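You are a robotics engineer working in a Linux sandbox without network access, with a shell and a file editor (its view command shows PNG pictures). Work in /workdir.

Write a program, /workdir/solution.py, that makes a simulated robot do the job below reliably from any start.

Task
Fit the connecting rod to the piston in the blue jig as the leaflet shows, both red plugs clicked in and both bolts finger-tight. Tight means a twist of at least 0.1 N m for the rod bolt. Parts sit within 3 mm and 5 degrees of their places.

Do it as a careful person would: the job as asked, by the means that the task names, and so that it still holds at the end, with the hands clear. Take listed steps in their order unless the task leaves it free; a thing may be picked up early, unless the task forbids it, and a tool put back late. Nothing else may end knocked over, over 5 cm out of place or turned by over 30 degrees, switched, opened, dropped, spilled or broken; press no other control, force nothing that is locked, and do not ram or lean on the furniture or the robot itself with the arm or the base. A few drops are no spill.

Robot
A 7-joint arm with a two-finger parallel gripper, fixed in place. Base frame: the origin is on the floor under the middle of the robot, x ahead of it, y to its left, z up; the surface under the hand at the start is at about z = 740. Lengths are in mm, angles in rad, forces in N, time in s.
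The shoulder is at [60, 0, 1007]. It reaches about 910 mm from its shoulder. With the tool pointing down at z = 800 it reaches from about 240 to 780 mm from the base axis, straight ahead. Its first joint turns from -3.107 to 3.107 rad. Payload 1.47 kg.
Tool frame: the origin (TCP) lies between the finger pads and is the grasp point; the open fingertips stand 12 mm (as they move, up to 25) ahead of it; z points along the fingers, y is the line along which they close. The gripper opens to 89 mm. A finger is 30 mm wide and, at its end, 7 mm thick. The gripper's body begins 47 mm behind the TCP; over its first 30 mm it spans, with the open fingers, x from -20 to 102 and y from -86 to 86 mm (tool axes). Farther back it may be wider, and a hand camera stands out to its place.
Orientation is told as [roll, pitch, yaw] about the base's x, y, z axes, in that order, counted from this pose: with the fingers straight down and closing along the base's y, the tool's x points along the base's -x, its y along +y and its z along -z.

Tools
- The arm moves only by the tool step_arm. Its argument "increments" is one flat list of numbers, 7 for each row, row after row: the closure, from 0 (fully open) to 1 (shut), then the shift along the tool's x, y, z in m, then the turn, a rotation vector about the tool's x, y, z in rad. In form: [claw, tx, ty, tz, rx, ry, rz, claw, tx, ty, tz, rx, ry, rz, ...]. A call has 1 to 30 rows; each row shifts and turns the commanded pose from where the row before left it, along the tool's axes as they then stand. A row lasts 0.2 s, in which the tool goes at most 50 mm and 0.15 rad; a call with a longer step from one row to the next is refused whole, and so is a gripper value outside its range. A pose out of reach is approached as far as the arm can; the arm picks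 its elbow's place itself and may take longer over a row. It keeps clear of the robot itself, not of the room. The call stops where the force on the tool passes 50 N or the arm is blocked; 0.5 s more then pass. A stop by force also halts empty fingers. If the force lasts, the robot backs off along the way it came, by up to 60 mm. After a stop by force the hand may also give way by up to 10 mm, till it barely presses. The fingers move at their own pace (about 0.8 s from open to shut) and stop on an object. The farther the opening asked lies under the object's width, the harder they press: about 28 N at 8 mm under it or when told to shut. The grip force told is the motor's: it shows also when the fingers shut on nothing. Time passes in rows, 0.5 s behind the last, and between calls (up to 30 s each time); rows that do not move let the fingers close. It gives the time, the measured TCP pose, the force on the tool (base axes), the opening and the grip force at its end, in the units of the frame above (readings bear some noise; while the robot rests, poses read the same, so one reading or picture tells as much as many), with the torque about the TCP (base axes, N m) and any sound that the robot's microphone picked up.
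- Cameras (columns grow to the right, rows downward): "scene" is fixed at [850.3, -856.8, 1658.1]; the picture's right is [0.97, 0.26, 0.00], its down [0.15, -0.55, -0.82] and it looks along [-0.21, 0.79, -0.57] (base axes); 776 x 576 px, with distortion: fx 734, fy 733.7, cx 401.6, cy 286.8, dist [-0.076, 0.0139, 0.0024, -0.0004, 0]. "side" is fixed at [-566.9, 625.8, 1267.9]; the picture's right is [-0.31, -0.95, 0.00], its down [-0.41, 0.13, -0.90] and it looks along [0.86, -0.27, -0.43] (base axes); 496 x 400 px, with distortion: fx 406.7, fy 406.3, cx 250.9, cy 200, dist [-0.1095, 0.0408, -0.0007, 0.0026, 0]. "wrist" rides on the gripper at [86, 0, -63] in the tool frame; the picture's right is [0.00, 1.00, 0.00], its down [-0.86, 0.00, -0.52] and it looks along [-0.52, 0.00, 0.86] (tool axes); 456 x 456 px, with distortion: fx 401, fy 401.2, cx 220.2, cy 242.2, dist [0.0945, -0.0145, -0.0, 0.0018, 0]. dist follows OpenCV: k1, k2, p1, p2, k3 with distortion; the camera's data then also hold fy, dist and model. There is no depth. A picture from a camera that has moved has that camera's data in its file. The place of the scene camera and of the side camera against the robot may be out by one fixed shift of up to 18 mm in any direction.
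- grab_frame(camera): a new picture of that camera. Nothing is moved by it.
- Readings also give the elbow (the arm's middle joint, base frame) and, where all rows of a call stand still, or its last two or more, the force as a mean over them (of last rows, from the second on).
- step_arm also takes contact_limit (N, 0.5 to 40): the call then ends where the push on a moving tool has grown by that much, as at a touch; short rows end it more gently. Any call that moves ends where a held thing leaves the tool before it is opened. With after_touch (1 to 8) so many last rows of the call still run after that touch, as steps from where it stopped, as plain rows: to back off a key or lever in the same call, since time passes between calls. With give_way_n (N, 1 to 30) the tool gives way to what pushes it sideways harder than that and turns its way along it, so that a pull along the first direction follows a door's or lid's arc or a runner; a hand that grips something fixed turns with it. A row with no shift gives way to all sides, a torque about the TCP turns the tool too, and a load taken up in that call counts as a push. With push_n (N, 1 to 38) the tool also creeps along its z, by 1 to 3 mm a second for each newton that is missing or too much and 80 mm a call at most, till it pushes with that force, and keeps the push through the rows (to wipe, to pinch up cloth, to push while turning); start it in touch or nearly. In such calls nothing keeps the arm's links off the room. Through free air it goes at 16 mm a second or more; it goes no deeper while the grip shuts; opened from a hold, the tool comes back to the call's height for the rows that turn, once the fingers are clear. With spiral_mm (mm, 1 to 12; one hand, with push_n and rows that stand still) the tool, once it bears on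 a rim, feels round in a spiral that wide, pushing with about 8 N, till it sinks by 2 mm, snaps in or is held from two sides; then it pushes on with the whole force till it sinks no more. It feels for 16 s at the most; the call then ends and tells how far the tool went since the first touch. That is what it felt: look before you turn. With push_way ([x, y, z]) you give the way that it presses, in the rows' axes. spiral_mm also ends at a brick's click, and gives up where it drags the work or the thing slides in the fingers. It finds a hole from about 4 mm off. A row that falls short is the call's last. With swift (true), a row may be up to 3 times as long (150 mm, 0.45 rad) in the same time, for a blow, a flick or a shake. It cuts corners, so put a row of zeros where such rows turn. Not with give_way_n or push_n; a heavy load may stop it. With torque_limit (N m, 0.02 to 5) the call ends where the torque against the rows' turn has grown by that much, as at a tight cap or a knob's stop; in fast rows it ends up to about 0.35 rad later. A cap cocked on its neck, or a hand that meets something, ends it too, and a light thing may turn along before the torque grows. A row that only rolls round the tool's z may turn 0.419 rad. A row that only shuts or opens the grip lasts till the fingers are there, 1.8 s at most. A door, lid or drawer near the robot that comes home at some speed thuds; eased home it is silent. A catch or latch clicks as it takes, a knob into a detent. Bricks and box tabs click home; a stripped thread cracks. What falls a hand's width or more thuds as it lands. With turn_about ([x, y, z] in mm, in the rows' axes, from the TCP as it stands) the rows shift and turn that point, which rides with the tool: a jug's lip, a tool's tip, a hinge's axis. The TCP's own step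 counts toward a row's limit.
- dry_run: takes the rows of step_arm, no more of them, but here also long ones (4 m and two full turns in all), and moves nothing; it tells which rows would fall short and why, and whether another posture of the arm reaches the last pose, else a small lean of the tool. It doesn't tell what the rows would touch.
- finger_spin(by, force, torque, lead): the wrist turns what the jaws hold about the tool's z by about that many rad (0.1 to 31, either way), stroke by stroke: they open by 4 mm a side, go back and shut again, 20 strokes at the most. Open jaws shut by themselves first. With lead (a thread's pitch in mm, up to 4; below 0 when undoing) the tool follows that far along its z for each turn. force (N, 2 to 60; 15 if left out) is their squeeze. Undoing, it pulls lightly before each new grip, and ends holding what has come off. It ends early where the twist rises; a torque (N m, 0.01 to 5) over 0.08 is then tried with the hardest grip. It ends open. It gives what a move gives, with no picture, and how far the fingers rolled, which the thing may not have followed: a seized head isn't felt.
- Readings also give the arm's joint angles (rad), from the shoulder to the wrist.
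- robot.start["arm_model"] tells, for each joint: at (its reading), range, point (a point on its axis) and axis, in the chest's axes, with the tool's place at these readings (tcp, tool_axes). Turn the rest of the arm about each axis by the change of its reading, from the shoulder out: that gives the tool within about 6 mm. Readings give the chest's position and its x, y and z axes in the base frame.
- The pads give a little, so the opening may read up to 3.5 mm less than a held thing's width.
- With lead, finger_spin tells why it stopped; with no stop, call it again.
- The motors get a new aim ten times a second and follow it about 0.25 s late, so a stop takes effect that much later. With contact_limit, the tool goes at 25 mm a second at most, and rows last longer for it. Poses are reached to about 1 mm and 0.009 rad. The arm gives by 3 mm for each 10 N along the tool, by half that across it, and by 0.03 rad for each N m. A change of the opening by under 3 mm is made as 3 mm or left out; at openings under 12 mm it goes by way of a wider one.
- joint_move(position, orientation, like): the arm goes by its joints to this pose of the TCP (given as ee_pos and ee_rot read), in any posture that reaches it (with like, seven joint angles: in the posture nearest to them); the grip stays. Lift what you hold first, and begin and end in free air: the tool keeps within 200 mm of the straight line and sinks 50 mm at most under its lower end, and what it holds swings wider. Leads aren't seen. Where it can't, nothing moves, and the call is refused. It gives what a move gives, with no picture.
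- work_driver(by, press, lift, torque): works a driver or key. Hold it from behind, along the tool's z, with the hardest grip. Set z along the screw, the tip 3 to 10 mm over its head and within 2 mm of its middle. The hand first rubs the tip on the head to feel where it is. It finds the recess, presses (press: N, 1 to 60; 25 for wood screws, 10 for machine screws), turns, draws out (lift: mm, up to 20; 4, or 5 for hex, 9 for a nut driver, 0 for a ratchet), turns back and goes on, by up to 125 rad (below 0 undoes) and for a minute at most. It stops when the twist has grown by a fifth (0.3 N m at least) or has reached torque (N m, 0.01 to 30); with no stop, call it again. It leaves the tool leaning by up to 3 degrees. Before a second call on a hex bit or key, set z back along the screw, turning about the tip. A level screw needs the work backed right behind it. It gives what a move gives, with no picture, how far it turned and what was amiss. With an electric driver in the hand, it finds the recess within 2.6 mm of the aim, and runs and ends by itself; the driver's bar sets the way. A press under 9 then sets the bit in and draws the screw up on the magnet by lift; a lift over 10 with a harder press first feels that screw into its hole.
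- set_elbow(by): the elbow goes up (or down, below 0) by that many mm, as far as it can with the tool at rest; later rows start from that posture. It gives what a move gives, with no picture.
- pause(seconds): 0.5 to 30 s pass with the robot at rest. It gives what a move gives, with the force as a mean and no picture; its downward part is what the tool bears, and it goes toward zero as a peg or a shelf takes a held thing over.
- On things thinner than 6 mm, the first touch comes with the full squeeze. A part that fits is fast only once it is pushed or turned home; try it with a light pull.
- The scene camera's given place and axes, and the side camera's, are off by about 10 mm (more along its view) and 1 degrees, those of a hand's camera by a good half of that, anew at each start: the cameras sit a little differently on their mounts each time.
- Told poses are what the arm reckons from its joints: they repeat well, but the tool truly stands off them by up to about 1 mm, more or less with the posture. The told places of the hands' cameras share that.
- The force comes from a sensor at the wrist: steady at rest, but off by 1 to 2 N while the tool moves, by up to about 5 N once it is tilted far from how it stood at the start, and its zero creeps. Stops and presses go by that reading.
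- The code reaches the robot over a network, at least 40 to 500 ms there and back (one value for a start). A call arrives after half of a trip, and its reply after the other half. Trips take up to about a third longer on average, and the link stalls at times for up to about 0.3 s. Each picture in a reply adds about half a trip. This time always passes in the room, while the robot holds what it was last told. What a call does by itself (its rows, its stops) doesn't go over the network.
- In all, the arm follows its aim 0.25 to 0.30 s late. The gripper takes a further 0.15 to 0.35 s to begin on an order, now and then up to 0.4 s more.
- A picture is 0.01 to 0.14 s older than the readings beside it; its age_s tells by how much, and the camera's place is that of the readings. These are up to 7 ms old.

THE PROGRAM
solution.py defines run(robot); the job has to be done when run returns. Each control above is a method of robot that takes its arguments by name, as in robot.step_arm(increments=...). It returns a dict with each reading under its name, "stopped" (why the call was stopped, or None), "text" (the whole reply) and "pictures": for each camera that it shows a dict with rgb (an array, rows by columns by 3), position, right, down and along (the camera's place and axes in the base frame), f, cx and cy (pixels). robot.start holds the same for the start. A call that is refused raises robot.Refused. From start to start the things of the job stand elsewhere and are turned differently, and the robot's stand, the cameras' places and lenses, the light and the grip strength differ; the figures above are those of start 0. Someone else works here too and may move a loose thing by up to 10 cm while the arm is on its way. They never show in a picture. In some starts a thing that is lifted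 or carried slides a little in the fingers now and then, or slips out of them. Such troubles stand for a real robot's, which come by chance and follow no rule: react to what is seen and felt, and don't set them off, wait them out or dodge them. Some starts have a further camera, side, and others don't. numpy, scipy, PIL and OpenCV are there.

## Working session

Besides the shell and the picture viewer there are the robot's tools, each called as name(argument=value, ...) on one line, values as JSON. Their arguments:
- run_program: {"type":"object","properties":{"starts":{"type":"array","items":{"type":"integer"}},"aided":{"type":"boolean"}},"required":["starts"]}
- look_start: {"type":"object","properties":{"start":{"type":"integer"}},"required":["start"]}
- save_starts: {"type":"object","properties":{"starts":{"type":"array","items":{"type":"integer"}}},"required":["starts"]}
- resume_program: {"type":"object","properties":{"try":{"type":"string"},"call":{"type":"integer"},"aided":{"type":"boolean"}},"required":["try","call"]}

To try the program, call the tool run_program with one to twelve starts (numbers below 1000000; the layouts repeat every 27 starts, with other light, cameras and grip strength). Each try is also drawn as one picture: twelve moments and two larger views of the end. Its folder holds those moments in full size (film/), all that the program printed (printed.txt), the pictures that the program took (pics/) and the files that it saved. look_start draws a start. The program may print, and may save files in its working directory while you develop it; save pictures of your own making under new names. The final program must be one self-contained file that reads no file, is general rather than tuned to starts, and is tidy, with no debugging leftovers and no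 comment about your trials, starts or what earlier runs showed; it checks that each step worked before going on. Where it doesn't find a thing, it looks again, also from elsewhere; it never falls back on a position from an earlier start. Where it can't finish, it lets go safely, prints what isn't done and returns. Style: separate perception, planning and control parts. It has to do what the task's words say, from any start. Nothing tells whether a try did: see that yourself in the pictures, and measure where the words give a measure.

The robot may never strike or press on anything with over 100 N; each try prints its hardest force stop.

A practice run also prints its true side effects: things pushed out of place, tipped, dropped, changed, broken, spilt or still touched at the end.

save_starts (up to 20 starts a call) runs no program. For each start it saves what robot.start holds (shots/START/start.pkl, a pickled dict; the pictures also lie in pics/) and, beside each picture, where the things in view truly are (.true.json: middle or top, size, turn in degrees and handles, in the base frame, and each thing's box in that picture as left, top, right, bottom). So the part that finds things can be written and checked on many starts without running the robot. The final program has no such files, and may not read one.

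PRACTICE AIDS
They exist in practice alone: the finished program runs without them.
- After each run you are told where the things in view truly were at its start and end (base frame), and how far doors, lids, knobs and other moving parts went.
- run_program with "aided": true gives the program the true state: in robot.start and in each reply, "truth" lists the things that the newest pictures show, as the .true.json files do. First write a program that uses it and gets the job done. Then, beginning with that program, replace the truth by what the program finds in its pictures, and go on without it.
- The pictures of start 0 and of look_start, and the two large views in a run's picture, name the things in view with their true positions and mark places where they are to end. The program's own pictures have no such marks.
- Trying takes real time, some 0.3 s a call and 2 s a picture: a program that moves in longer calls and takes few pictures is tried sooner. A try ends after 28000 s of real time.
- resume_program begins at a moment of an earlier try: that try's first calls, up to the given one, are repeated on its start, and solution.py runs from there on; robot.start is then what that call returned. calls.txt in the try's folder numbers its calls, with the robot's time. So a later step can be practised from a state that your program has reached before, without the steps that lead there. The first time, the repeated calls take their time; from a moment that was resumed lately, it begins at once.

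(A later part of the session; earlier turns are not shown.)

```bash
cd /workdir && cat src/p4_grasp.py src/p4b_rough.py src/p4c_transfer.py src/p5_seats.py src/p6_look.py
```

```text
AS_IT_IS = np.eye(4)[None]


class Holds:
    """Poses of the tool in a part's frame, with the jaws' width and a cost for each.

    The holds of a family differ only in how far the jaws stand to one side.
    """

    def __init__(self, T, width, cost=0.0, family=0):
        self.T = np.asarray(T, float).reshape(-1, 4, 4)
        self.width, self.cost, self.family = (np.broadcast_to(v, len(self.T)) for v in (width, cost, family))

    def __len__(self):
        return len(self.T)

    def __getitem__(self, index):
        return Holds(self.T[index], self.width[index], self.cost[index], self.family[index])

    def best_of_each_family(self, costs):
        order = np.argsort(costs)
        order = order[np.isfinite(costs[order])]
        return order[np.unique(self.family[order], return_index=True)[1]]


@functools.lru_cache(None)
def holds_of(kind):
    """All the holds that the grips of a kind of part allow."""
    found = []
    families = [(grip, tilt, side) for grip in kind.grips for tilt in grip.tilts for side in (1, -1)]
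    for family, (grip, tilt, side) in enumerate(families):
        R = frame_from(turn(grip.across * tilt) @ grip.toward, side * grip.across)
        slide, depth = grid(grip.slides, grip.depths).T[:, :, None]
        slide = slide * side
        sideways, _, ahead = ((grip.contacts - grip.anchor) @ R).T
        inside = np.minimum(np.minimum(14.5 - np.abs(sideways - slide), depth - 1 - ahead), 34 + ahead - depth)
        cover = np.clip(inside / 2, 0, 1)
        share = cover.sum(1) / grip.need
        off_middle = np.abs((cover * (sideways - slide)).sum(1)) / np.maximum(cover.sum(1), 1e-6)
        off_anchor = np.abs((cover * sideways).sum(1)) / np.maximum(cover.sum(1), 1e-6)
        cost = grip.cost + 2.5 * np.maximum(1 - share, 0) + 0.02 * off_middle + grip.centring * off_anchor
        poses = np.array([pose(grip.anchor + R @ [s, 0, d - fingertip(grip.width)], R)
                          for s, d in zip(slide[:, 0], depth[:, 0])])
        loose = blades(grip.width + 1.6).clearance(poses, [Body(kind.mesh, np.eye(4))], 1) > 0.1
        found += [(poses[i], grip.width, cost[i], 10 * family + i % len(grip.depths))
                  for i in np.flatnonzero(loose & (share > 0.4))]
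    return Holds(*map(np.array, zip(*found)))


class Seat:
    """Where a part is to go, or lies: its pose, the way it goes in, and the lengths that this run may have.

    Each option is a gap short of the pose at which the jaws may let go, how much wider
    than the part they then stand, and a cost.
    """

    def __init__(self, kind, T, way=-Z, runs=(45, 14), options=((0, 13, 0), (0, 7, 0.6), (0, 4, 1.2)), steepest=rad(66)):
        self.kind, self.T, self.way, self.runs = kind, T, way, runs
        self.options, self.steepest = options, steepest

    def short(self, gap):
        return shifted(self.T, -self.way * gap)


class Visit:
    """How the hand comes to a seat and leaves it.

    `tool` is its pose at the seat, `loaded` the pose clear of the seat with the part,
    `empty` that without it; each has its posture.
    """

    def __init__(self, hold, width, opening, gap, tool, loaded, empty):
        self.hold, self.width, self.opening, self.gap = hold, width, opening, gap
        (self.tool, self.q), (self.loaded, self.loaded_q), (self.empty, self.empty_q) = tool, loaded, empty


class Station:
    """What each of the holds costs at a seat, in each of the part's like poses."""

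    def __init__(self, space, seat, holds, alike=None):
        self.space, self.seat, self.holds = space, seat, holds
        self.alike = seat.kind.alike if alike is None else alike
        poses = (seat.T @ self.alike @ holds.T[:, None]).reshape(-1, 4, 4)
        widths = np.repeat(holds.width, len(self.alike))
        tilt = np.arccos(np.clip(-poses[:, 2, 2], -1, 1))
        cost, self.option = np.full(len(poses), np.inf), np.zeros(len(poses), int)
        possible = (tilt < seat.steepest) & space.kinematics.in_reach(poses)
        for width in np.unique(widths):
            for number, (gap, spread, extra) in enumerate(seat.options):
                index = np.flatnonzero(possible & (widths == width) & (cost > extra + 0.3))
                found = extra + self._crowding(poses[index], gap, float(width), float(min(width + spread, 88)))
                better = found < cost[index]
                cost[index[better]], self.option[index[better]] = found[better], number
        poses[:, :3, 3] -= np.array(seat.options)[self.option, :1] * seat.way
        index = np.flatnonzero(np.isfinite(cost))
        self.q = np.zeros((len(poses), 7))
        self.q[index], strain = space.postures(poses[index])
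        cost[index] += strain
        if seat.runs[0] > 100:
            ends = poses[index]
            ends[:, :3, 3] -= seat.runs[0] * seat.way
            q, reached = space.kinematics.refine(ends, self.q[index])
            cost[index] += 1.5 * (~reached | ~space.kinematics.within_limits(q) | (space.of_arm(q, 5) < 3))
        cost += 0.6 * tilt + 0.35 * tilt ** 2 + 0.6 * np.abs(poses[:, 2, 1])
        self.poses, self.cost = poses, cost.reshape(len(holds), len(self.alike))

    def _crowding(self, poses, gap, width, opening):
        cost, blade, body, runs = np.zeros(len(poses)), self.space.of_blades, self.space.of_bulk, self.seat.runs
        for clearance, back, jaws, least, ample, weight in (
                (blade, gap, opening, 0.6, 2.5, 0.25), (body, gap, opening, 2.4, 10, 0.07), (blade, gap, width, 0.6, 2.5, 0.2),
                (body, max(runs[-1], gap), width, 2.4, 8, 0.05), (body, runs[0], width, -np.inf, 5, 0.2)):
            index = np.flatnonzero(np.isfinite(cost))
            there = poses[index]
            there[:, :3, 3] -= back * self.seat.way
            found = clearance(there, jaws, ample)
            cost[index] += np.where(found > least, weight * (ample - found), np.inf)
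        return cost

    @property
    def least(self):
        return self.cost.min(1)

    def visit(self, h):
        """The cheapest visit with hold h; None if its way in or out is barred, and then it is struck off."""
        variant = int(np.argmin(self.cost[h]))
        i = h * len(self.alike) + variant
        seat, tool, q, width = self.seat, self.poses[i], self.q[i], float(self.holds.width[h])
        gap, spread, _ = seat.options[self.option[i]]
        opening = min(width + spread, 88)

        def first_free(space, jaws, shifts):
            ends = ((shifted(tool, by), space.line(q, tool, shifted(tool, by), jaws, least=1.5)) for by in shifts)
            return next((end for end in ends if end[1] is not None), None)

        loaded = first_free(self.space, width, [-seat.way * max(run - gap, 5) for run in seat.runs])
        beside = Space(self.space.kinematics, [*self.space.bodies, Body(seat.kind.mesh, seat.short(gap))])
        empty = loaded and first_free(beside if spread else self.space, opening,
                                      [way * length for length in (45, 22) for way in (-tool[:3, 2], -seat.way, Z)])
        if empty:
            return Visit(self.alike[variant] @ self.holds.T[h], width, opening, gap, (tool, q), loaded, empty)
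        self.cost[h, variant] = np.inf
        return None


def cheapest(stations, extra):
    """The least cost of one hold at all the stations, and its visit to each; or infinity and None."""
    for _ in range(120):
        total = extra + sum(station.least for station in stations)
        if not np.isfinite(total).any():
            break
        h = int(np.argmin(total))
        visits = [station.visit(h) for station in stations]
        if all(visits):
            return total[h], visits
    return np.inf, None


def visit_with(space, seat, holds, alike=None):
    """The cheapest visit to the seat with any of the holds, or None."""
    _, visits = cheapest([Station(space, seat, holds, alike)], holds.cost)
    return visits and visits[0]


def shortfall(value, least):
    return np.maximum(least - value, 0)


def random_tools(count):
    """Orientations of the tool, evenly spread over all that point downward."""
    ways = DICE.normal(size=(count, 3))
    ways[:, 2] = -np.abs(ways[:, 2]) - 0.25 * np.hypot(ways[:, 0], ways[:, 1])
    return np.array([frame_from(z, y) for z, y in zip(ways, DICE.normal(size=(count, 3)))])


def climb(space, poses, judge):
    """Tool poses without a fault, found by bettering the given ones at random.

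    judge gives for any poses their faults, their costs and the jaws' opening.
    """
    kinematics = space.kinematics

    def rate(poses, q, reached):
        faults, costs, _ = judge(poses)
        beyond = shortfall(q, kinematics.low + kinematics.ABOVE_LOW + 0.05) + shortfall(
            -q, kinematics.BELOW_HIGH + 0.05 - kinematics.high)
        room = space.of_arm(q, 15)
        faults = faults + 0.3 * shortfall(room, 4) + 30 * beyond.sum(1) + 50 * ~reached
        return faults, 3 * (faults > 0) + faults + costs + kinematics.strain(q) + 0.03 * (15 - room)

    poses = poses[kinematics.in_reach(poses)]
    poses = poses[np.argsort(np.add(*judge(poses)[:2]))[:500]]
    q, reached = kinematics.solve(poses)
    faults, scores = rate(poses, q, reached)
    for keep, size in zip(np.geomspace(300, 24, 26).astype(int), np.geomspace(1, 0.2, 26)):
        best = np.argsort(scores)[:keep]
        poses, q, faults, scores = poses[best], q[best], faults[best], scores[best]
        parents = np.repeat(np.arange(len(best)), 900 // keep)
        steps = DICE.normal(size=(len(parents), 6)) * size * DICE.uniform(0.2, 1.3, (len(parents), 1))
        tried = poses[parents]
        tried[:, :3, 3] += 25 * tried[:, :3, 2] + steps[:, :3] * [4, 4, 1.5]
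        tried[:, :3, :3] = turn(0.13 * steps[:, 3:]) @ tried[:, :3, :3]
        tried[:, :3, 3] -= 25 * tried[:, :3, 2]
        tried_q, reached = kinematics.refine(tried, q[parents], 8)
        tried_faults, tried_scores = rate(tried, tried_q, reached)
        child = np.argmin(tried_scores.reshape(len(best), -1), axis=1) + np.arange(len(best)) * (900 // keep)
        better = tried_scores[child] < scores
        for old, new in ((poses, tried), (q, tried_q), (faults, tried_faults), (scores, tried_scores)):
            old[better] = new[child[better]]
    return poses[faults == 0]


def crowding(space, poses, openings, with_bulk=True):
    """Faults and costs of the hand's nearness to things, each pose with its own opening."""
    faults, costs = np.zeros(len(poses)), np.zeros(len(poses))
    for opening in np.unique(openings):
        index = np.flatnonzero(openings == opening)
        room = space.of_blades(poses[index], float(opening), 2.5)
        faults[index] += shortfall(room, 0.7)
        costs[index] += 0.25 * (2.5 - room)
        for balls in bulk(float(opening)) if with_bulk else ():
            room = balls.clearance(poses[index], space.bodies, 8)
            faults[index] += 0.5 * shortfall(room, 2.5)
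            costs[index] += 0.06 * (8 - room)
    return faults, costs


def pinch(part, poses):
    """How jaws at the poses would close on the part: faults, costs, the width held and the opening needed."""
    points = apply(part.T, thinned(part.mesh.points, part.mesh.radius / 14)).astype(np.float32)
    axes, origins = poses[:, :3, :3].astype(np.float32), poses[:, None, :3, 3].astype(np.float32)
    x, y, z = np.moveaxis((points - origins) @ axes, 2, 0)
    tips = np.array([fingertip(min(width, 88)) for width in np.ptp(y, axis=1)], np.float32)[:, None]
    inside = np.minimum(np.minimum(15 - np.abs(x), tips - z), z - tips + 40)
    faults, ends, middles, spreads = np.zeros(len(poses)), [], [], 0
    for side in (y, -y):
        firm = side - np.maximum(2 - inside, 0)
        outmost = firm.max(1, keepdims=True)
        ends.append(np.max(side - 10 * np.maximum(-1.5 - inside, 0), axis=1))
        faults += shortfall(outmost[:, 0], ends[-1] - 0.3) + shortfall(inside.max(1), 3)
        weights = np.exp((firm - outmost) / 0.5)
        weights /= weights.sum(1, keepdims=True)
        middles.append(np.stack([np.sum(weights * x, 1), np.sum(weights * z, 1)], 1))
        spreads += np.sqrt(np.sum(weights * ((x - middles[-1][:, :1]) ** 2 + (z - middles[-1][:, 1:]) ** 2), 1))
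    width = np.clip(ends[0] + ends[1], 1, 88)
    skew = np.maximum(np.linalg.norm(middles[0] - middles[1], axis=1) - 0.7 * spreads, 0) / width
    middle = np.einsum("ni,nij->nj", part.middle - poses[:, :3, 3], poses[:, :3, :3])
    lever = np.linalg.norm(middle[:, ::2] - (middles[0] + middles[1]) / 2, axis=1)
    opening = 2 * np.maximum(*ends) + 4
    faults += 10 * shortfall(0.35, skew) + 0.3 * shortfall(86, opening) + 0.3 * shortfall(width, 5)
    costs = 2.5 * skew + 0.03 * lever + 0.06 * np.abs(ends[0] - ends[1]) + 0.15 * shortfall(spreads, 6)
    return faults, costs, 4 * np.floor(width / 4), np.clip(4 * np.ceil(opening / 4), 12, 88)


def rough_holds(space, part):
    """Holds that take the part from where it lies in any way at all."""
    beside = Space(space.kinematics, [*space.bodies, part])

    def judge(poses):
        faults, costs, widths, openings = pinch(part, poses)
        (f1, c1), (f2, c2) = crowding(beside, poses, openings), crowding(space, poses, widths, False)
        return faults + f1 + f2, costs + c1 + c2 + 1.2 * (1 + poses[:, 2, 2]), openings

    R = random_tools(6000)
    tips = part.middle + np.einsum("nij,nj->ni", R, DICE.uniform(-1, 1, (len(R), 3)) * [15, 1, 5])
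    poses = np.array([pose(tip - 23 * axes[:, 2], axes) for tip, axes in zip(tips, R)])
    poses = climb(space, poses, judge)
    _, costs, _, openings = pinch(part, poses)
    return Holds(inv(part.T) @ poses, openings - 4, costs, np.arange(len(poses)))


def clear_spots(space, jig, radius):
    """Places on the bench, the roomiest first, where a part can be set down to take it anew."""
    places = grid(span(-300, 560, 20), span(BENCH[0, 1] + 45, BENCH[1, 1] - 70, 15), [0])
    spots, things = apply(jig, places), [body for body in space.bodies if body.mesh is not ROOM]

    def room_at(height, cap):
        return np.min([body.mesh.distance(apply(inv(body.T), spots + Z * height), cap) for body in things], axis=0)

    reach = np.linalg.norm((spots - space.kinematics.shoulder)[:, :2], axis=1)
    merit = (room_at(15, 70) / 70 + np.minimum(room_at(130, 170), WALL - places[:, 1]) / 170 - np.abs(reach - 470) / 250
             + np.minimum(places[:, 1] - BENCH[0, 1], 80) / 120)
    merit[room_at(8, 80) < radius + 10] = -np.inf
    while np.isfinite(merit.max()):
        spot = spots[np.argmax(merit)]
        yield spot
        merit[np.linalg.norm(spots - spot, axis=1) < 90] = -np.inf


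def stages(spot, kind, rests):
    """Seats that lay a part on the spot in each of the rests, turned every way."""
    for rest, yaw in itertools.product(rests, span(0, 330, 30)):
        if not (yaw and kind.lathed and abs(rest[2, 2]) > 0.99):
            T = spin(Z, rad(yaw)) @ rest
            yield Seat(kind, shifted(T, spot - [*apply(T, kind.mesh.middle)[:2], apply(T, kind.mesh.corners)[:, 2].min()]))


REGRASP_COST, DEAD_END_COST = 1.5, 14.0


def plan_transfer(space, jig, part, seat, boldness):
    """The visit that picks a part up, and the seat to bring it to: its own, or one on the bench
    from which it can be taken in a better way. None if there is no way.

    The bolder the plan, the more is left to chance in the choice of the hold.
    """
    kind, holds = part.kind, holds_of(part.kind)
    source = Seat(kind, upright(part), runs=(165, 60, 14) if kind is ROD else (45, 14))
    pick, place = Station(space, source, holds), Station(space, seat, holds)
    for station in (pick, place):
        station.cost += boldness * DICE.random((holds.family.max() + 1, len(station.alike)))[holds.family]
    best, visits = cheapest([pick, place], holds.cost)
    plan = visits and (visits[0], seat)
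    to_pick, to_place = holds.cost + pick.least, holds.cost + place.least
    floor = REGRASP_COST + 0.5 * to_pick.min() + to_place.min()
    if not np.isfinite(to_place.min()) or (plan and (best < floor or kind is ROD)):
        return plan
    second = holds.best_of_each_family(to_place)

    def by_way_of_bench(first, rests, alike, best, plan):
        for spot in itertools.islice(clear_spots(space, jig, kind.mesh.radius), 4):
            for stage in stages(spot, kind, rests):
                there = Station(space, stage, first.holds, alike)
                if np.isfinite(there.least).any():
                    onward = REGRASP_COST + min(np.min(Station(space, stage, holds[second]).least + to_place[second]),
                                                DEAD_END_COST + 3 * (abs(stage.T[2, :3] @ part.T[2, :3]) > 0.9))
                    onward += boldness * DICE.random()
                    if onward + 0.5 * np.min(there.least + first.least + first.holds.cost) < best:
                        cost, visits = cheapest([first, there], first.holds.cost)
                        if onward + 0.5 * cost < best:
                            best, plan = onward + 0.5 * cost, (visits[0], stage)
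            if best < to_place.min() + 6:
                break
        return plan

    if np.isfinite(to_pick).any():
        first = Station(space, source, holds[holds.best_of_each_family(to_pick)])
        plan = by_way_of_bench(first, kind.rests, kind.alike, best, plan)
    rough = () if plan else rough_holds(space, part)
    if len(rough):
        first = Station(space, Seat(kind, part.T, options=[(0, 4, 0)], steepest=rad(100)), rough, AS_IT_IS)
        plan = by_way_of_bench(first, [pose(R=part.T[:3, :3])], AS_IT_IS, np.inf, None)
    return plan


def assembly(jig):
    """The seats of all parts in the leaflet's order, each with its name."""
    def at(x, y, z, turned=np.eye(4)):
        return jig @ pose((x, y, z)) @ turned

    def letting_go(gaps, cost_per_mm):
        return [(gap, spread, gap * cost_per_mm + extra) for gap in gaps for spread, extra in ((8, 0), (4, 0.4))]

    right, level_tool = jig[:3, 0], rad(92)
    holes = (("rear", BOLT_SPAN), ("front", -BOLT_SPAN))
    return {
        "rod": Seat(ROD, at(0, 0, SPLIT_HEIGHT), -Z, (155, 60), letting_go([0], 0)),
        "pin": Seat(PIN, at(0, 0, PIN_HEIGHT, Z_TO_X), right, [80], letting_go([27, 32, 37, 42], 0.04)),
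        "right plug": Seat(PLUG, at(PISTON_FLAT, 0, PIN_HEIGHT, HALF_TURN @ Z_TO_X), -right, (31, 19),
                           letting_go([0], 0), level_tool),
        "left plug": Seat(PLUG, at(-PISTON_FLAT, 0, PIN_HEIGHT, Z_TO_X), right, [32], letting_go([0], 0), level_tool),
        **{f"{side} sleeve": Seat(SLEEVE, at(0, y, SPLIT_HEIGHT + 0.8), -Z, [24], letting_go([0, 1.5, 3], 0.2), level_tool)
           for side, y in holes},
        "lower shell": Seat(SHELL, at(0, 0, SPLIT_HEIGHT, UPSIDE_DOWN), -Z, [42], letting_go([3, 4.5, 6, 7.5, 9], 0.2)),
        "core": Seat(CORE, at(0, 0, SPLIT_HEIGHT, Z_TO_X), -Z, [42], letting_go([0], 0)),
        "upper shell": Seat(SHELL, at(0, 0, SPLIT_HEIGHT), -Z, [40], letting_go([4.5, 6, 7.5, 9], 0.15)),
        "cap": Seat(CAP, at(0, 0, SPLIT_HEIGHT), -Z, [40], letting_go([0, 1.5, 3], 0.25)),
        **{f"{side} bolt": Seat(BOLT, at(0, y, SPLIT_HEIGHT + CAP_BOSS), -Z, [48], letting_go([8, 13, 18, 23], 0.03),
                                level_tool) for side, y in holes},
    }


def edge_on(point, tilt, opening):
    """The tool, tilted about y, with the fingertips' edge that is away from the camera on the point."""
    R = frame_from((math.sin(tilt), 0, -math.cos(tilt)), Y)
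    return pose(point - R @ [-15.4 * bool(tilt), 0, fingertip(opening)], R)


def pin_pushes():
    """Poses, in the pin's frame, in which the fingertips push on its left end and fit into the piston's bore."""
    return Holds([inv(Z_TO_X) @ spin(X, rad(lean)) @ edge_on((-32, 0, -3), rad(35), 6) for lean in span(-75, 75, 15)], 6)


def shell_presses():
    """Poses, in the lower shell's frame, in which a fingertip bears on each of its ends."""
    return Holds([UPSIDE_DOWN @ half @ edge_on((0, 0, 0), rad(tilt), 42) for tilt in (0, 15, 30)
                  for half in (np.eye(4), HALF_TURN)], 42)


def bolt_turns(space, seat):
    """Poses, in a bolt's frame, with the jaws round its head and room for the hand to turn either way."""
    holds = Holds([spin(Z, rad(yaw)) @ edge_on((0, 0, 7.8), 0, 13) for yaw in span(0, 345, 15)], 26)
    q, costs = space.postures(seat.T @ holds.T)
    room = np.min([space.of_bulk(seat.T @ holds.T @ spin(Z, by), 26.0, 30) for by in span(-1, 1, 0.25)], axis=0)
    return Holds(holds.T, 26, 0.05 * (30 - room) + 0.5 * np.abs(q[:, 6]))[np.isfinite(costs) & (room > 3) & (np.abs(q[:, 6]) < 2)]


def viewpoints(space, camera, targets, distances, slants):
    """Tool poses in free air from which the wrist camera looks at a target, their postures and costs."""
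    in_hand, opening, poses = inv(camera.tool) @ camera.T, round(camera.opening, 0), []
    for distance, bearing, slant, roll in grid(distances, span(0, 315, 45), slants, (0, 90, 180, 270)):
        along = math.sin(rad(slant)) * level(rad(bearing)) - math.cos(rad(slant)) * Z
        if slant or not roll:
            T = pose(-distance * along, frame_from(along, level(rad(bearing + roll)))) @ inv(in_hand)
            poses += [shifted(T, target) for target in targets]
    poses = np.array(poses)
    poses = poses[(poses[:, 2, 2] < -0.3) & space.kinematics.in_reach(poses)]
    poses = poses[(space.of_bulk(poses, 88.0, 16) > 15) & (space.of_blades(poses, 88.0, 16) > 15)]
    q, costs = space.postures(poses)
    good = np.flatnonzero(np.isfinite(costs))
    good = good[space.margins(q[good], opening, None, poses[good]) > Router.AIR]
    return poses[good], q[good], costs[good]


def plan_looks(space, camera, posture, options, points, screens, near, want, most):
    """Poses and postures, out of the options, whose pictures show each point from `want` sides.

    Screens are the bodies that may hide a point; a picture counts fully up to the range `near`.
    """
    poses, q, costs = options
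    if not len(poses):
        return []
    views = [camera.moved(T) for T in poses]
    ways = np.array([view.position for view in views])[:, None] - points
    worth = np.array([view.sees(points, screens) for view in views]) * np.minimum(near / np.linalg.norm(ways, axis=2), 1)
    ways, lack, chosen = unit(ways), np.full(len(points), float(want)), []
    costs = costs + 0.25 * np.abs(q - posture) @ Router.EFFORT
    while len(chosen) < most:
        gains = np.minimum(worth, lack) @ lack
        best = int(np.argmax(gains / (6 + costs)))
        if gains[best] < 0.2:
            break
        chosen.append(best)
        lack = np.maximum(lack - worth[best], 0)
        apart = np.linalg.norm(ways - ways[best], axis=2)
        worth = worth * np.where(worth[best] > 0, np.minimum(apart / 0.6, 1), 1)
    tour = []
    while chosen:
        nearest = min(chosen, key=lambda i: np.abs(q[i] - posture) @ Router.EFFORT)
        chosen.remove(nearest)
        posture = q[nearest]
        tour.append((poses[nearest], posture))
    return tour
```

```bash
cd /workdir && cat src/q1_arm.py src/q2_lookout.py src/q3_handler.py
```

```text
# ======================================================================================
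# Control
# ======================================================================================

class Setback(Exception):
    """A step did not go as planned."""


class Arm:
    """Moves the robot. `aim` is the pose that it was last told to take, `T` the one it measures."""

    FULLY_OPEN = 88.8

    def __init__(self, robot):
        self.robot, self.kinematics, self.clicks = robot, Kinematics(robot.start), 0
        self._note(robot.start)
        self.aim, self.asked = self.T, self.opening

    def _note(self, reply):
        self.T = pose(reply["ee_pos"], Rotation.from_euler("xyz", reply["ee_rot"]).as_matrix() @ TOOL_DOWN)
        self.q = np.array(reply["joint angles"])
        self.force = np.array(reply.get("mean force", reply["contact_force"]))
        self.opening, self.stopped = reply["opening"], reply.get("stopped")
        sounds = [line for line in reply.get("text", "").splitlines() if line.startswith("heard")]
        self.clicks += any("snap" in sound or "click" in sound for sound in sounds)

    def _step(self, rows, **options):
        closure = float(np.clip(1 - self.asked / self.FULLY_OPEN, 0, 1))
        try:
            self._note(self.robot.step_arm(increments=[float(v) for row in rows for v in (closure, *row)], **options))
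        except self.robot.Refused as refusal:
            raise Setback(f"a move was refused ({refusal})")

    @staticmethod
    def _row(start, end):
        D = inv(start) @ end
        return np.concatenate([D[:3, 3] / 1000, rotvec(D[:3, :3])])

    def rest(self, rows=3):
        self._step([np.zeros(6)] * rows)

    def set_jaws(self, opening):
        self.asked = opening
        self.rest(1)

    def slide(self, goal, step, touch):
        """Goes straight to the goal, by step mm a row, or till the force has grown by touch; tells if it got there."""
        start = self.aim
        distance, angle = gap(start, goal)
        count = max(1, math.ceil(distance / step), math.ceil(angle / (0.008 * step)))
        path = [between(start, goal, i / count) for i in range(count + 1)]
        rows = [self._row(a, b) for a, b in zip(path, path[1:])]
        for first in range(0, count, 30):
            self._step(rows[first:first + 30], contact_limit=touch)
            if self.stopped:
                share = np.dot(self.T[:3, 3] - start[:3, 3], goal[:3, 3] - start[:3, 3]) / max(distance, 1e-6) ** 2
                on_line = "measured one" not in self.stopped and distance > 200 * angle
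                self.aim = between(start, goal, share) if on_line else self.T
                return False
        self.aim = goal
        return True

    def shift(self, by, step, touch):
        return self.slide(shifted(self.aim, by), step, touch)

    def true_up(self):
        """Takes out what the tool, at rest in free air, stands off its aim."""
        distance, angle = gap(self.T, self.aim)
        if (distance > 0.8 or angle > 0.012) and distance < 8 and angle < 0.1:
            self._step([self._row(self.T, self.aim), np.zeros(6), np.zeros(6)])

    def feel_in(self, way, force, spiral):
        """Presses along the way, and feels round in a spiral for the hole."""
        self._step([np.zeros(6)] * 5, push_n=force, spiral_mm=spiral, push_way=(way @ self.aim[:3, :3]).tolist())
        self.aim = self.T

    def screw(self, angle, torque):
        """Turns what is between the jaws, stroke by stroke; tells whether the twist rose to the torque."""
        self._note(self.robot.finger_spin(by=angle, force=15, lead=math.copysign(0.05, angle), torque=torque))
        self.aim, self.asked = self.T, self.opening
        return "torque asked for" in (self.stopped or "")

    def swing(self, goal, posture, stride=1.0):
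        """Goes by the joints to the posture, in legs short enough to keep to the checked way."""
        start = self.q
        count = max(1, math.ceil(np.max(np.abs(posture - start) * [1, 1, 1, 1, 1, 1, 0.6]) / stride))
        for i in range(1, count + 1):
            q = start + (posture - start) * i / count
            T = goal if i == count else self.kinematics.forward(q)[0][0]
            angles = Rotation.from_matrix(T[:3, :3] @ TOOL_DOWN).as_euler("xyz")
            try:
                self._note(self.robot.joint_move(position=T[:3, 3].tolist(), orientation=angles.tolist(),
                                                 like=q.tolist()))
            except self.robot.Refused as refusal:
                if stride < 0.3:
                    raise Setback(f"the arm found no way ({refusal})")
                return self.swing(goal, posture, stride / 2)
            self.aim = self.T if self.stopped else T
            if self.stopped:
                raise Setback(f"the arm was stopped on its way ({self.stopped})")

    def travel(self, bodies, goal, posture, load=None):
        """Goes to the goal by a way that keeps clear of the bodies."""
        router = Router(Space(self.kinematics, bodies), round(self.opening, 0), load)
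        legs = router.route(self.q, self.aim, posture, goal)
        if legs is None:
            raise Setback("there is no free way for the arm")
        for T, q, straight in legs:
            if not straight:
                self.swing(T, q)
            elif not self.slide(T, 5.0, 12):
                raise Setback(f"the arm was stopped on its way ({self.stopped})")

    def picture(self, mount):
        self.rest(2)
        view = View(self.robot.grab_frame(camera="wrist")["pictures"]["wrist"], self.T, self.opening)
        view.T = view.told @ mount
        return view


class Lookout:
    """Takes the wrist camera to where it is needed, and keeps the scene up to date."""

    def __init__(self, arm):
        self.arm, self.mount, self.scene = arm, np.eye(4), None
        self.camera = View(arm.robot.start["pictures"]["wrist"], arm.T, arm.opening)

    def picture(self):
        self.camera = self.arm.picture(self.mount)
        return self.camera

    def tour(self, obstacles, points, screens, targets, distances, want, most, slants=(0, 20, 40)):
        """Pictures, aimed at the targets from the distances, that show each of the points from `want` sides."""
        space, camera, views = Space(self.arm.kinematics, obstacles), copy.copy(self.camera), []
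        camera.opening = self.arm.opening
        options = viewpoints(space, camera, targets, distances, slants)
        for T, q in plan_looks(space, camera, self.arm.q, options, points, screens, np.mean(distances[:2]), want, most):
            with contextlib.suppress(Setback):
                self.arm.travel(obstacles, T, q)
                views.append(self.picture())
        return views

    def close_look(self, body, count=2, slants=(20, 40)):
        scene = self.scene
        points = apply(body.T, thinned(body.mesh.points, body.mesh.radius))
        distances = np.array([170, 230, 310]) + max(body.mesh.radius - 35, 0)
        return self.tour(scene.obstacles(), points, scene.bodies(body), [body.middle], distances, count, count, slants)

    def _look_round_for_jig(self):
        kinematics = self.arm.kinematics
        for face in sorted(span(-1.5, 1.5, 0.5), key=lambda face: abs(face - self.arm.q[0])):
            q = np.array([face, -0.3, 0, 1.7, 0, np.pi - 1.4, 0])
            self.arm.travel([], kinematics.forward(q)[0][0], q)
            jig = rough_jig([self.picture()])
            if jig is not None:
                return jig
        raise Setback("the blue jig is nowhere to be seen")

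    def _look_over_bench(self, jig, obstacles, screens):
        return self.tour(obstacles, apply(jig, grid(span(-460, 600, 40), span(-160, 140, 50), [10])), screens,
                         apply(jig, grid(span(-400, 500, 100), (0, 70), [0])), (330, 400), 3.5, 16)

    def survey(self, use_fixed_cameras):
        """Finds the jig, the true place of the wrist camera, and all that stands on the bench."""
        pictures = self.arm.robot.start["pictures"]
        jig = rough_jig([View(picture) for picture in pictures.values()]) if use_fixed_cameras else None
        jig = self._look_round_for_jig() if jig is None else jig
        corners, middle = thinned(JIG.points, 50), np.array([0, 0, 70])
        views = self.tour([Body(UNSEEN, jig)], apply(jig, corners), [], [apply(jig, middle)], (300, 380), 4, 4)
        jig = rough_jig(views)
        if jig is None:
            raise Setback("the blue jig is not where it seemed to be")
        self.mount, jig = calibrated(self.mount, jig, views, (24, 16, 8, 4, 2, 2))
        views += self._look_over_bench(jig, [Body(UNSEEN, jig)], [Body(JIG, jig)])
        self.mount, jig = calibrated(self.mount, jig, views, (4, 2, 2))
        scene = Scene(jig)
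        scene.chart_fixtures(views)
        close = self.tour([*scene.obstacles(), Body(LOW_THINGS, jig)], apply(jig, corners), scene.bodies(scene.jig_body),
                          apply(jig, grid([0], [0], (60, 165))), (150, 200), 4, 5, (20, 40, 60))
        self.mount, jig = calibrated(self.mount, jig, views + close, (4, 2, 2))
        self.scene = Scene(jig)
        self.scene.chart_fixtures(views + close)
        self._follow_up(self.scene.review(views + close))

    def _follow_up(self, doubts, kind=None):
        """Looks closely at unexplained spots, as long as parts (of the kind) are lacking."""
        for spot in doubts[:4]:
            if self.scene.lacking()[kind] if kind else self.scene.lacking():
                self.scene.review(self.close_look(Part(PIN, pose(spot + 12 * Z)), 3))

    def search(self, kind, around=None):
        """Looks for parts of a kind: near a place, or else all over the bench."""
        scene = self.scene
        obstacles = [*scene.obstacles(), Body(LOW_THINGS, scene.jig)]
        if around is None:
            views = self._look_over_bench(scene.jig, obstacles, scene.bodies())
            scene.chart_fixtures(views)
        else:
            middle = apply(inv(scene.jig), around) * [1, 1, 0] + 10 * Z
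            points = middle + grid(span(-120, 120, 30), span(-120, 120, 30), [0])
            points = points[in_box(points, [*BENCH[0], 0], [*BENCH[1], 20]) & (np.linalg.norm(points - middle, axis=1) < 125)]
            targets = apply(scene.jig, middle + grid((-50, 0, 50), (-50, 0, 50), [0]))
            views = self.tour(obstacles, apply(scene.jig, points), scene.bodies(), targets, (280, 350), 3.5, 6)
        self._follow_up(scene.review(views), kind)

    def locate(self, seat):
        """A loose part for the seat, freshly measured, and the views of it."""
        scene, searched = self.scene, False
        for _ in range(6):
            if scene.candidates(seat):
                part = scene.candidates(seat)[0]
                views = self.close_look(part)
                if not views or scene.confirm(part, views):
                    return part, views
                self.search(seat.kind, part.middle)
            elif not searched:
                self.search(seat.kind)
                searched = True
        raise Setback(f"no {seat.kind.name} is to be seen")


class Load:
    """A part in the hand.

    `hold` is the tool's pose in the part's frame, `bias` the error with which the wrist camera
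    alone sees the part there, and `origin` the visit at which it was picked up.
    """

    def __init__(self, kind, hold, bias, opening, origin):
        self.kind, self.hold, self.bias, self.opening, self.origin = kind, hold, bias, opening, origin

    @property
    def balls(self):
        return load_of(self.kind, self.hold)

    def part_at(self, tool):
        return Part(self.kind, tool @ inv(self.hold))


class Handler:
    """Picks parts up, carries them and sets them down."""

    def __init__(self, arm, lookout):
        self.arm, self.lookout, self.scene, self.load = arm, lookout, lookout.scene, None

    def space(self, *without):
        return Space(self.arm.kinematics, self.scene.obstacles(*without))

    def go_aloft(self):
        """Draws the arm back, high over the bench."""
        q = np.array([heading(self.scene.jig[:3, 3]), -0.3, 0, 1.9, 0, np.pi - 1.6, 0])
        self.arm.travel(self.scene.obstacles(), self.arm.kinematics.forward(q)[0][0], q)

    def approach(self, goal, posture, opening):
        """Brings the empty hand to the goal, with the jaws at the opening."""
        arm = self.arm
        if abs(opening - arm.opening) > 1:
            if min(self.space().margins(arm.q[None], round(jaws, 0))[0]
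                   for jaws in np.linspace(arm.opening, opening, 5)[1:]) < 3:
                self.go_aloft()
            arm.set_jaws(opening)
        arm.travel(self.scene.obstacles(), goal, posture)

    def pick(self, part, views, visit):
        arm, scene = self.arm, self.scene
        self.approach(visit.empty, visit.empty_q, visit.opening)
        planned, views = part.T, [*views, self.lookout.picture()]
        share, length = evidence(best_fit(part.kind, [part.T], views[-1:], scene.bodies(part), LOOSE * 0.3),
                                 views[-1:], scene.bodies(part))
        if share < 0.2 and length > 15:
            raise Setback(f"the {part.kind.name} is no longer there")
        arm.true_up()
        if not arm.slide(visit.tool, 3, 5) and gap(arm.T, visit.tool)[0] > 2.5:
            arm.slide(visit.empty, 4, 12)
            raise Setback(f"the hand met something on its way to the {part.kind.name}")
        view = self.lookout.picture()
        part.T = fitted(part, [*views, view, view], scene.bodies(part), [1, 1, 1, 0.02, 0.02, 0.02], (4, 2))
        in_hand = inv(arm.T) @ part.T @ inv(planned) @ visit.tool @ inv(visit.hold)
        seen = inv(arm.T) @ between_pads(Part(part.kind, arm.T @ in_hand), view, scene.bodies(part)).T
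        bias, hold = seen @ inv(in_hand), inv(shifted(in_hand, -Y * apply(in_hand, part.mesh.middle)[1]))
        arm.set_jaws(0)
        if not min(visit.width - 5, 3) < arm.opening < visit.width + 3.5:
            self.leave(visit)
            raise Setback(f"the jaws did not close on the {part.kind.name} as they should")
        scene.loose.remove(part)
        self.load = Load(part.kind, hold, bias, arm.opening, visit)
        if not arm.shift(visit.loaded[:3, 3] - visit.tool[:3, 3], 4, 14) or not self.holds_load():
            raise Setback(f"the {part.kind.name} did not come up")

    def holds_load(self):
        return self.load is not None and self.arm.opening > 0.5 * self.load.opening

    def carry(self, seat):
        """Brings the load to where it goes in at the seat, and gives that visit."""
        load = self.load
        visit = visit_with(self.space(), seat, Holds(load.hold, load.origin.width))
        if visit is None:
            raise Setback(f"the {load.kind.name} cannot be brought to its place as it is held")
        if np.all(np.less(gap(self.arm.aim, visit.loaded), (6, 0.1))):
            self.arm.slide(visit.loaded, 3, 12)
        else:
            self.arm.travel(self.scene.obstacles(), visit.loaded, visit.loaded_q, load.balls)
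        if not self.holds_load():
            raise Setback(f"the {load.kind.name} slipped out")
        return visit

    def sight_load(self, view):
        """Corrects the hold by what the view shows of the load; tells whether it had slid."""
        load, others = self.load, self.scene.bodies()
        expected = Part(load.kind, view.tool @ load.bias @ inv(load.hold))
        seen = between_pads(expected, view, others)
        if seen.share < 0.3:
            seen = max(seen, between_pads(expected, view, others, True), key=lambda part: part.share - 0.1 * (part is not seen))
        distance, angle = load.kind.misfit(seen.T, expected.T)
        if seen.share < 0.2 or (distance < 0.7 and angle < rad(1.5)):
            return False
        load.hold = inv(seen.T) @ view.tool @ load.bias
        return True

    def aim_by_sight(self, visit, view):
        """Moves the visit by as much as the view shows the jig to be off, and trues the hand up for it."""
        scene = self.scene
        marks = [scene.jig_body, scene.piston, *(part for part in scene.fitted.values() if part.kind in (ROD, CAP))]
        shift = common_shift(marks, view, scene.bodies() + ([self.load.part_at(view.tool)] if self.load else []))
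        visit.tool, visit.loaded, visit.empty = (shifted(T, shift) for T in (visit.tool, visit.loaded, visit.empty))
        self.arm.true_up()

    def line_up(self, seat):
        """Carries the load to its seat, and gives the visit as corrected by sight."""
        visit = self.carry(seat)
        view = self.lookout.picture()
        if self.sight_load(view):
            visit = self.carry(seat)
            view = self.lookout.picture()
        self.aim_by_sight(visit, view)
        return visit

    def advance(self, visit, way, beyond, touch):
        """Goes in at the visit till a touch, at most so far beyond it; tells how far short of it the tool stays."""
        if self.short_of(visit, way) < 16 or self.arm.slide(shifted(visit.tool, -way * 14), 2.5, touch):
            self.arm.slide(shifted(visit.tool, way * beyond), 1.2, touch)
        return self.short_of(visit, way)

    def short_of(self, visit, way):
        return (visit.tool[:3, 3] - self.arm.T[:3, 3]) @ way

    def leave(self, visit):
        self.load = None
        self.arm.set_jaws(visit.opening)
        self.arm.shift(visit.empty[:3, 3] - visit.tool[:3, 3], 4, 10)

    def set_down(self, visit):
        """Lowers the load onto what is under it and lets it go, as a loose part."""
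        if self.advance(visit, -Z, 5, 4) > 6:
            self.arm.slide(visit.loaded, 4, 12)
            raise Setback(f"something is in the way of the {self.load.kind.name}")
        part = self.load.part_at(self.arm.T)
        part.T, part.share = settled(part, self.scene.jig[2, 3]), 1.0
        self.scene.loose.append(part)
        self.leave(visit)

    def fetch(self, seat, boldness):
        """Takes a part in such a way that it can go to the seat, by way of the bench if need be."""
        for _ in range(4):
            part, views = self.lookout.locate(seat)
            plan = plan_transfer(self.space(part), self.scene.jig, part, seat, boldness)
            if plan is None:
                raise Setback(f"there is no way to take the {part.kind.name}")
            visit, goal = plan
            self.pick(part, views, visit)
            if goal is seat:
                return
            self.set_down(self.carry(goal))
        raise Setback(f"no good hold on the {seat.kind.name} was found")

    def recover(self):
        """Ends with an empty hand: puts a load back where it came from, or looks for one that was lost."""
        arm, load = self.arm, self.load
        if load is None:
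            return
        arm.rest(4)
        if self.holds_load():
            if gap(arm.aim, load.origin.tool)[0] > gap(load.origin.loaded, load.origin.tool)[0] + 3:
                arm.travel(self.scene.obstacles(), load.origin.loaded, load.origin.loaded_q, load.balls)
            self.set_down(load.origin)
        else:
            self.load = None
            lost = load.part_at(load.origin.tool if load.kind is ROD else arm.T)
            if load.kind is ROD:
                self.scene.loose.append(lost)
            else:
                self.lookout.search(load.kind, lost.middle)
```

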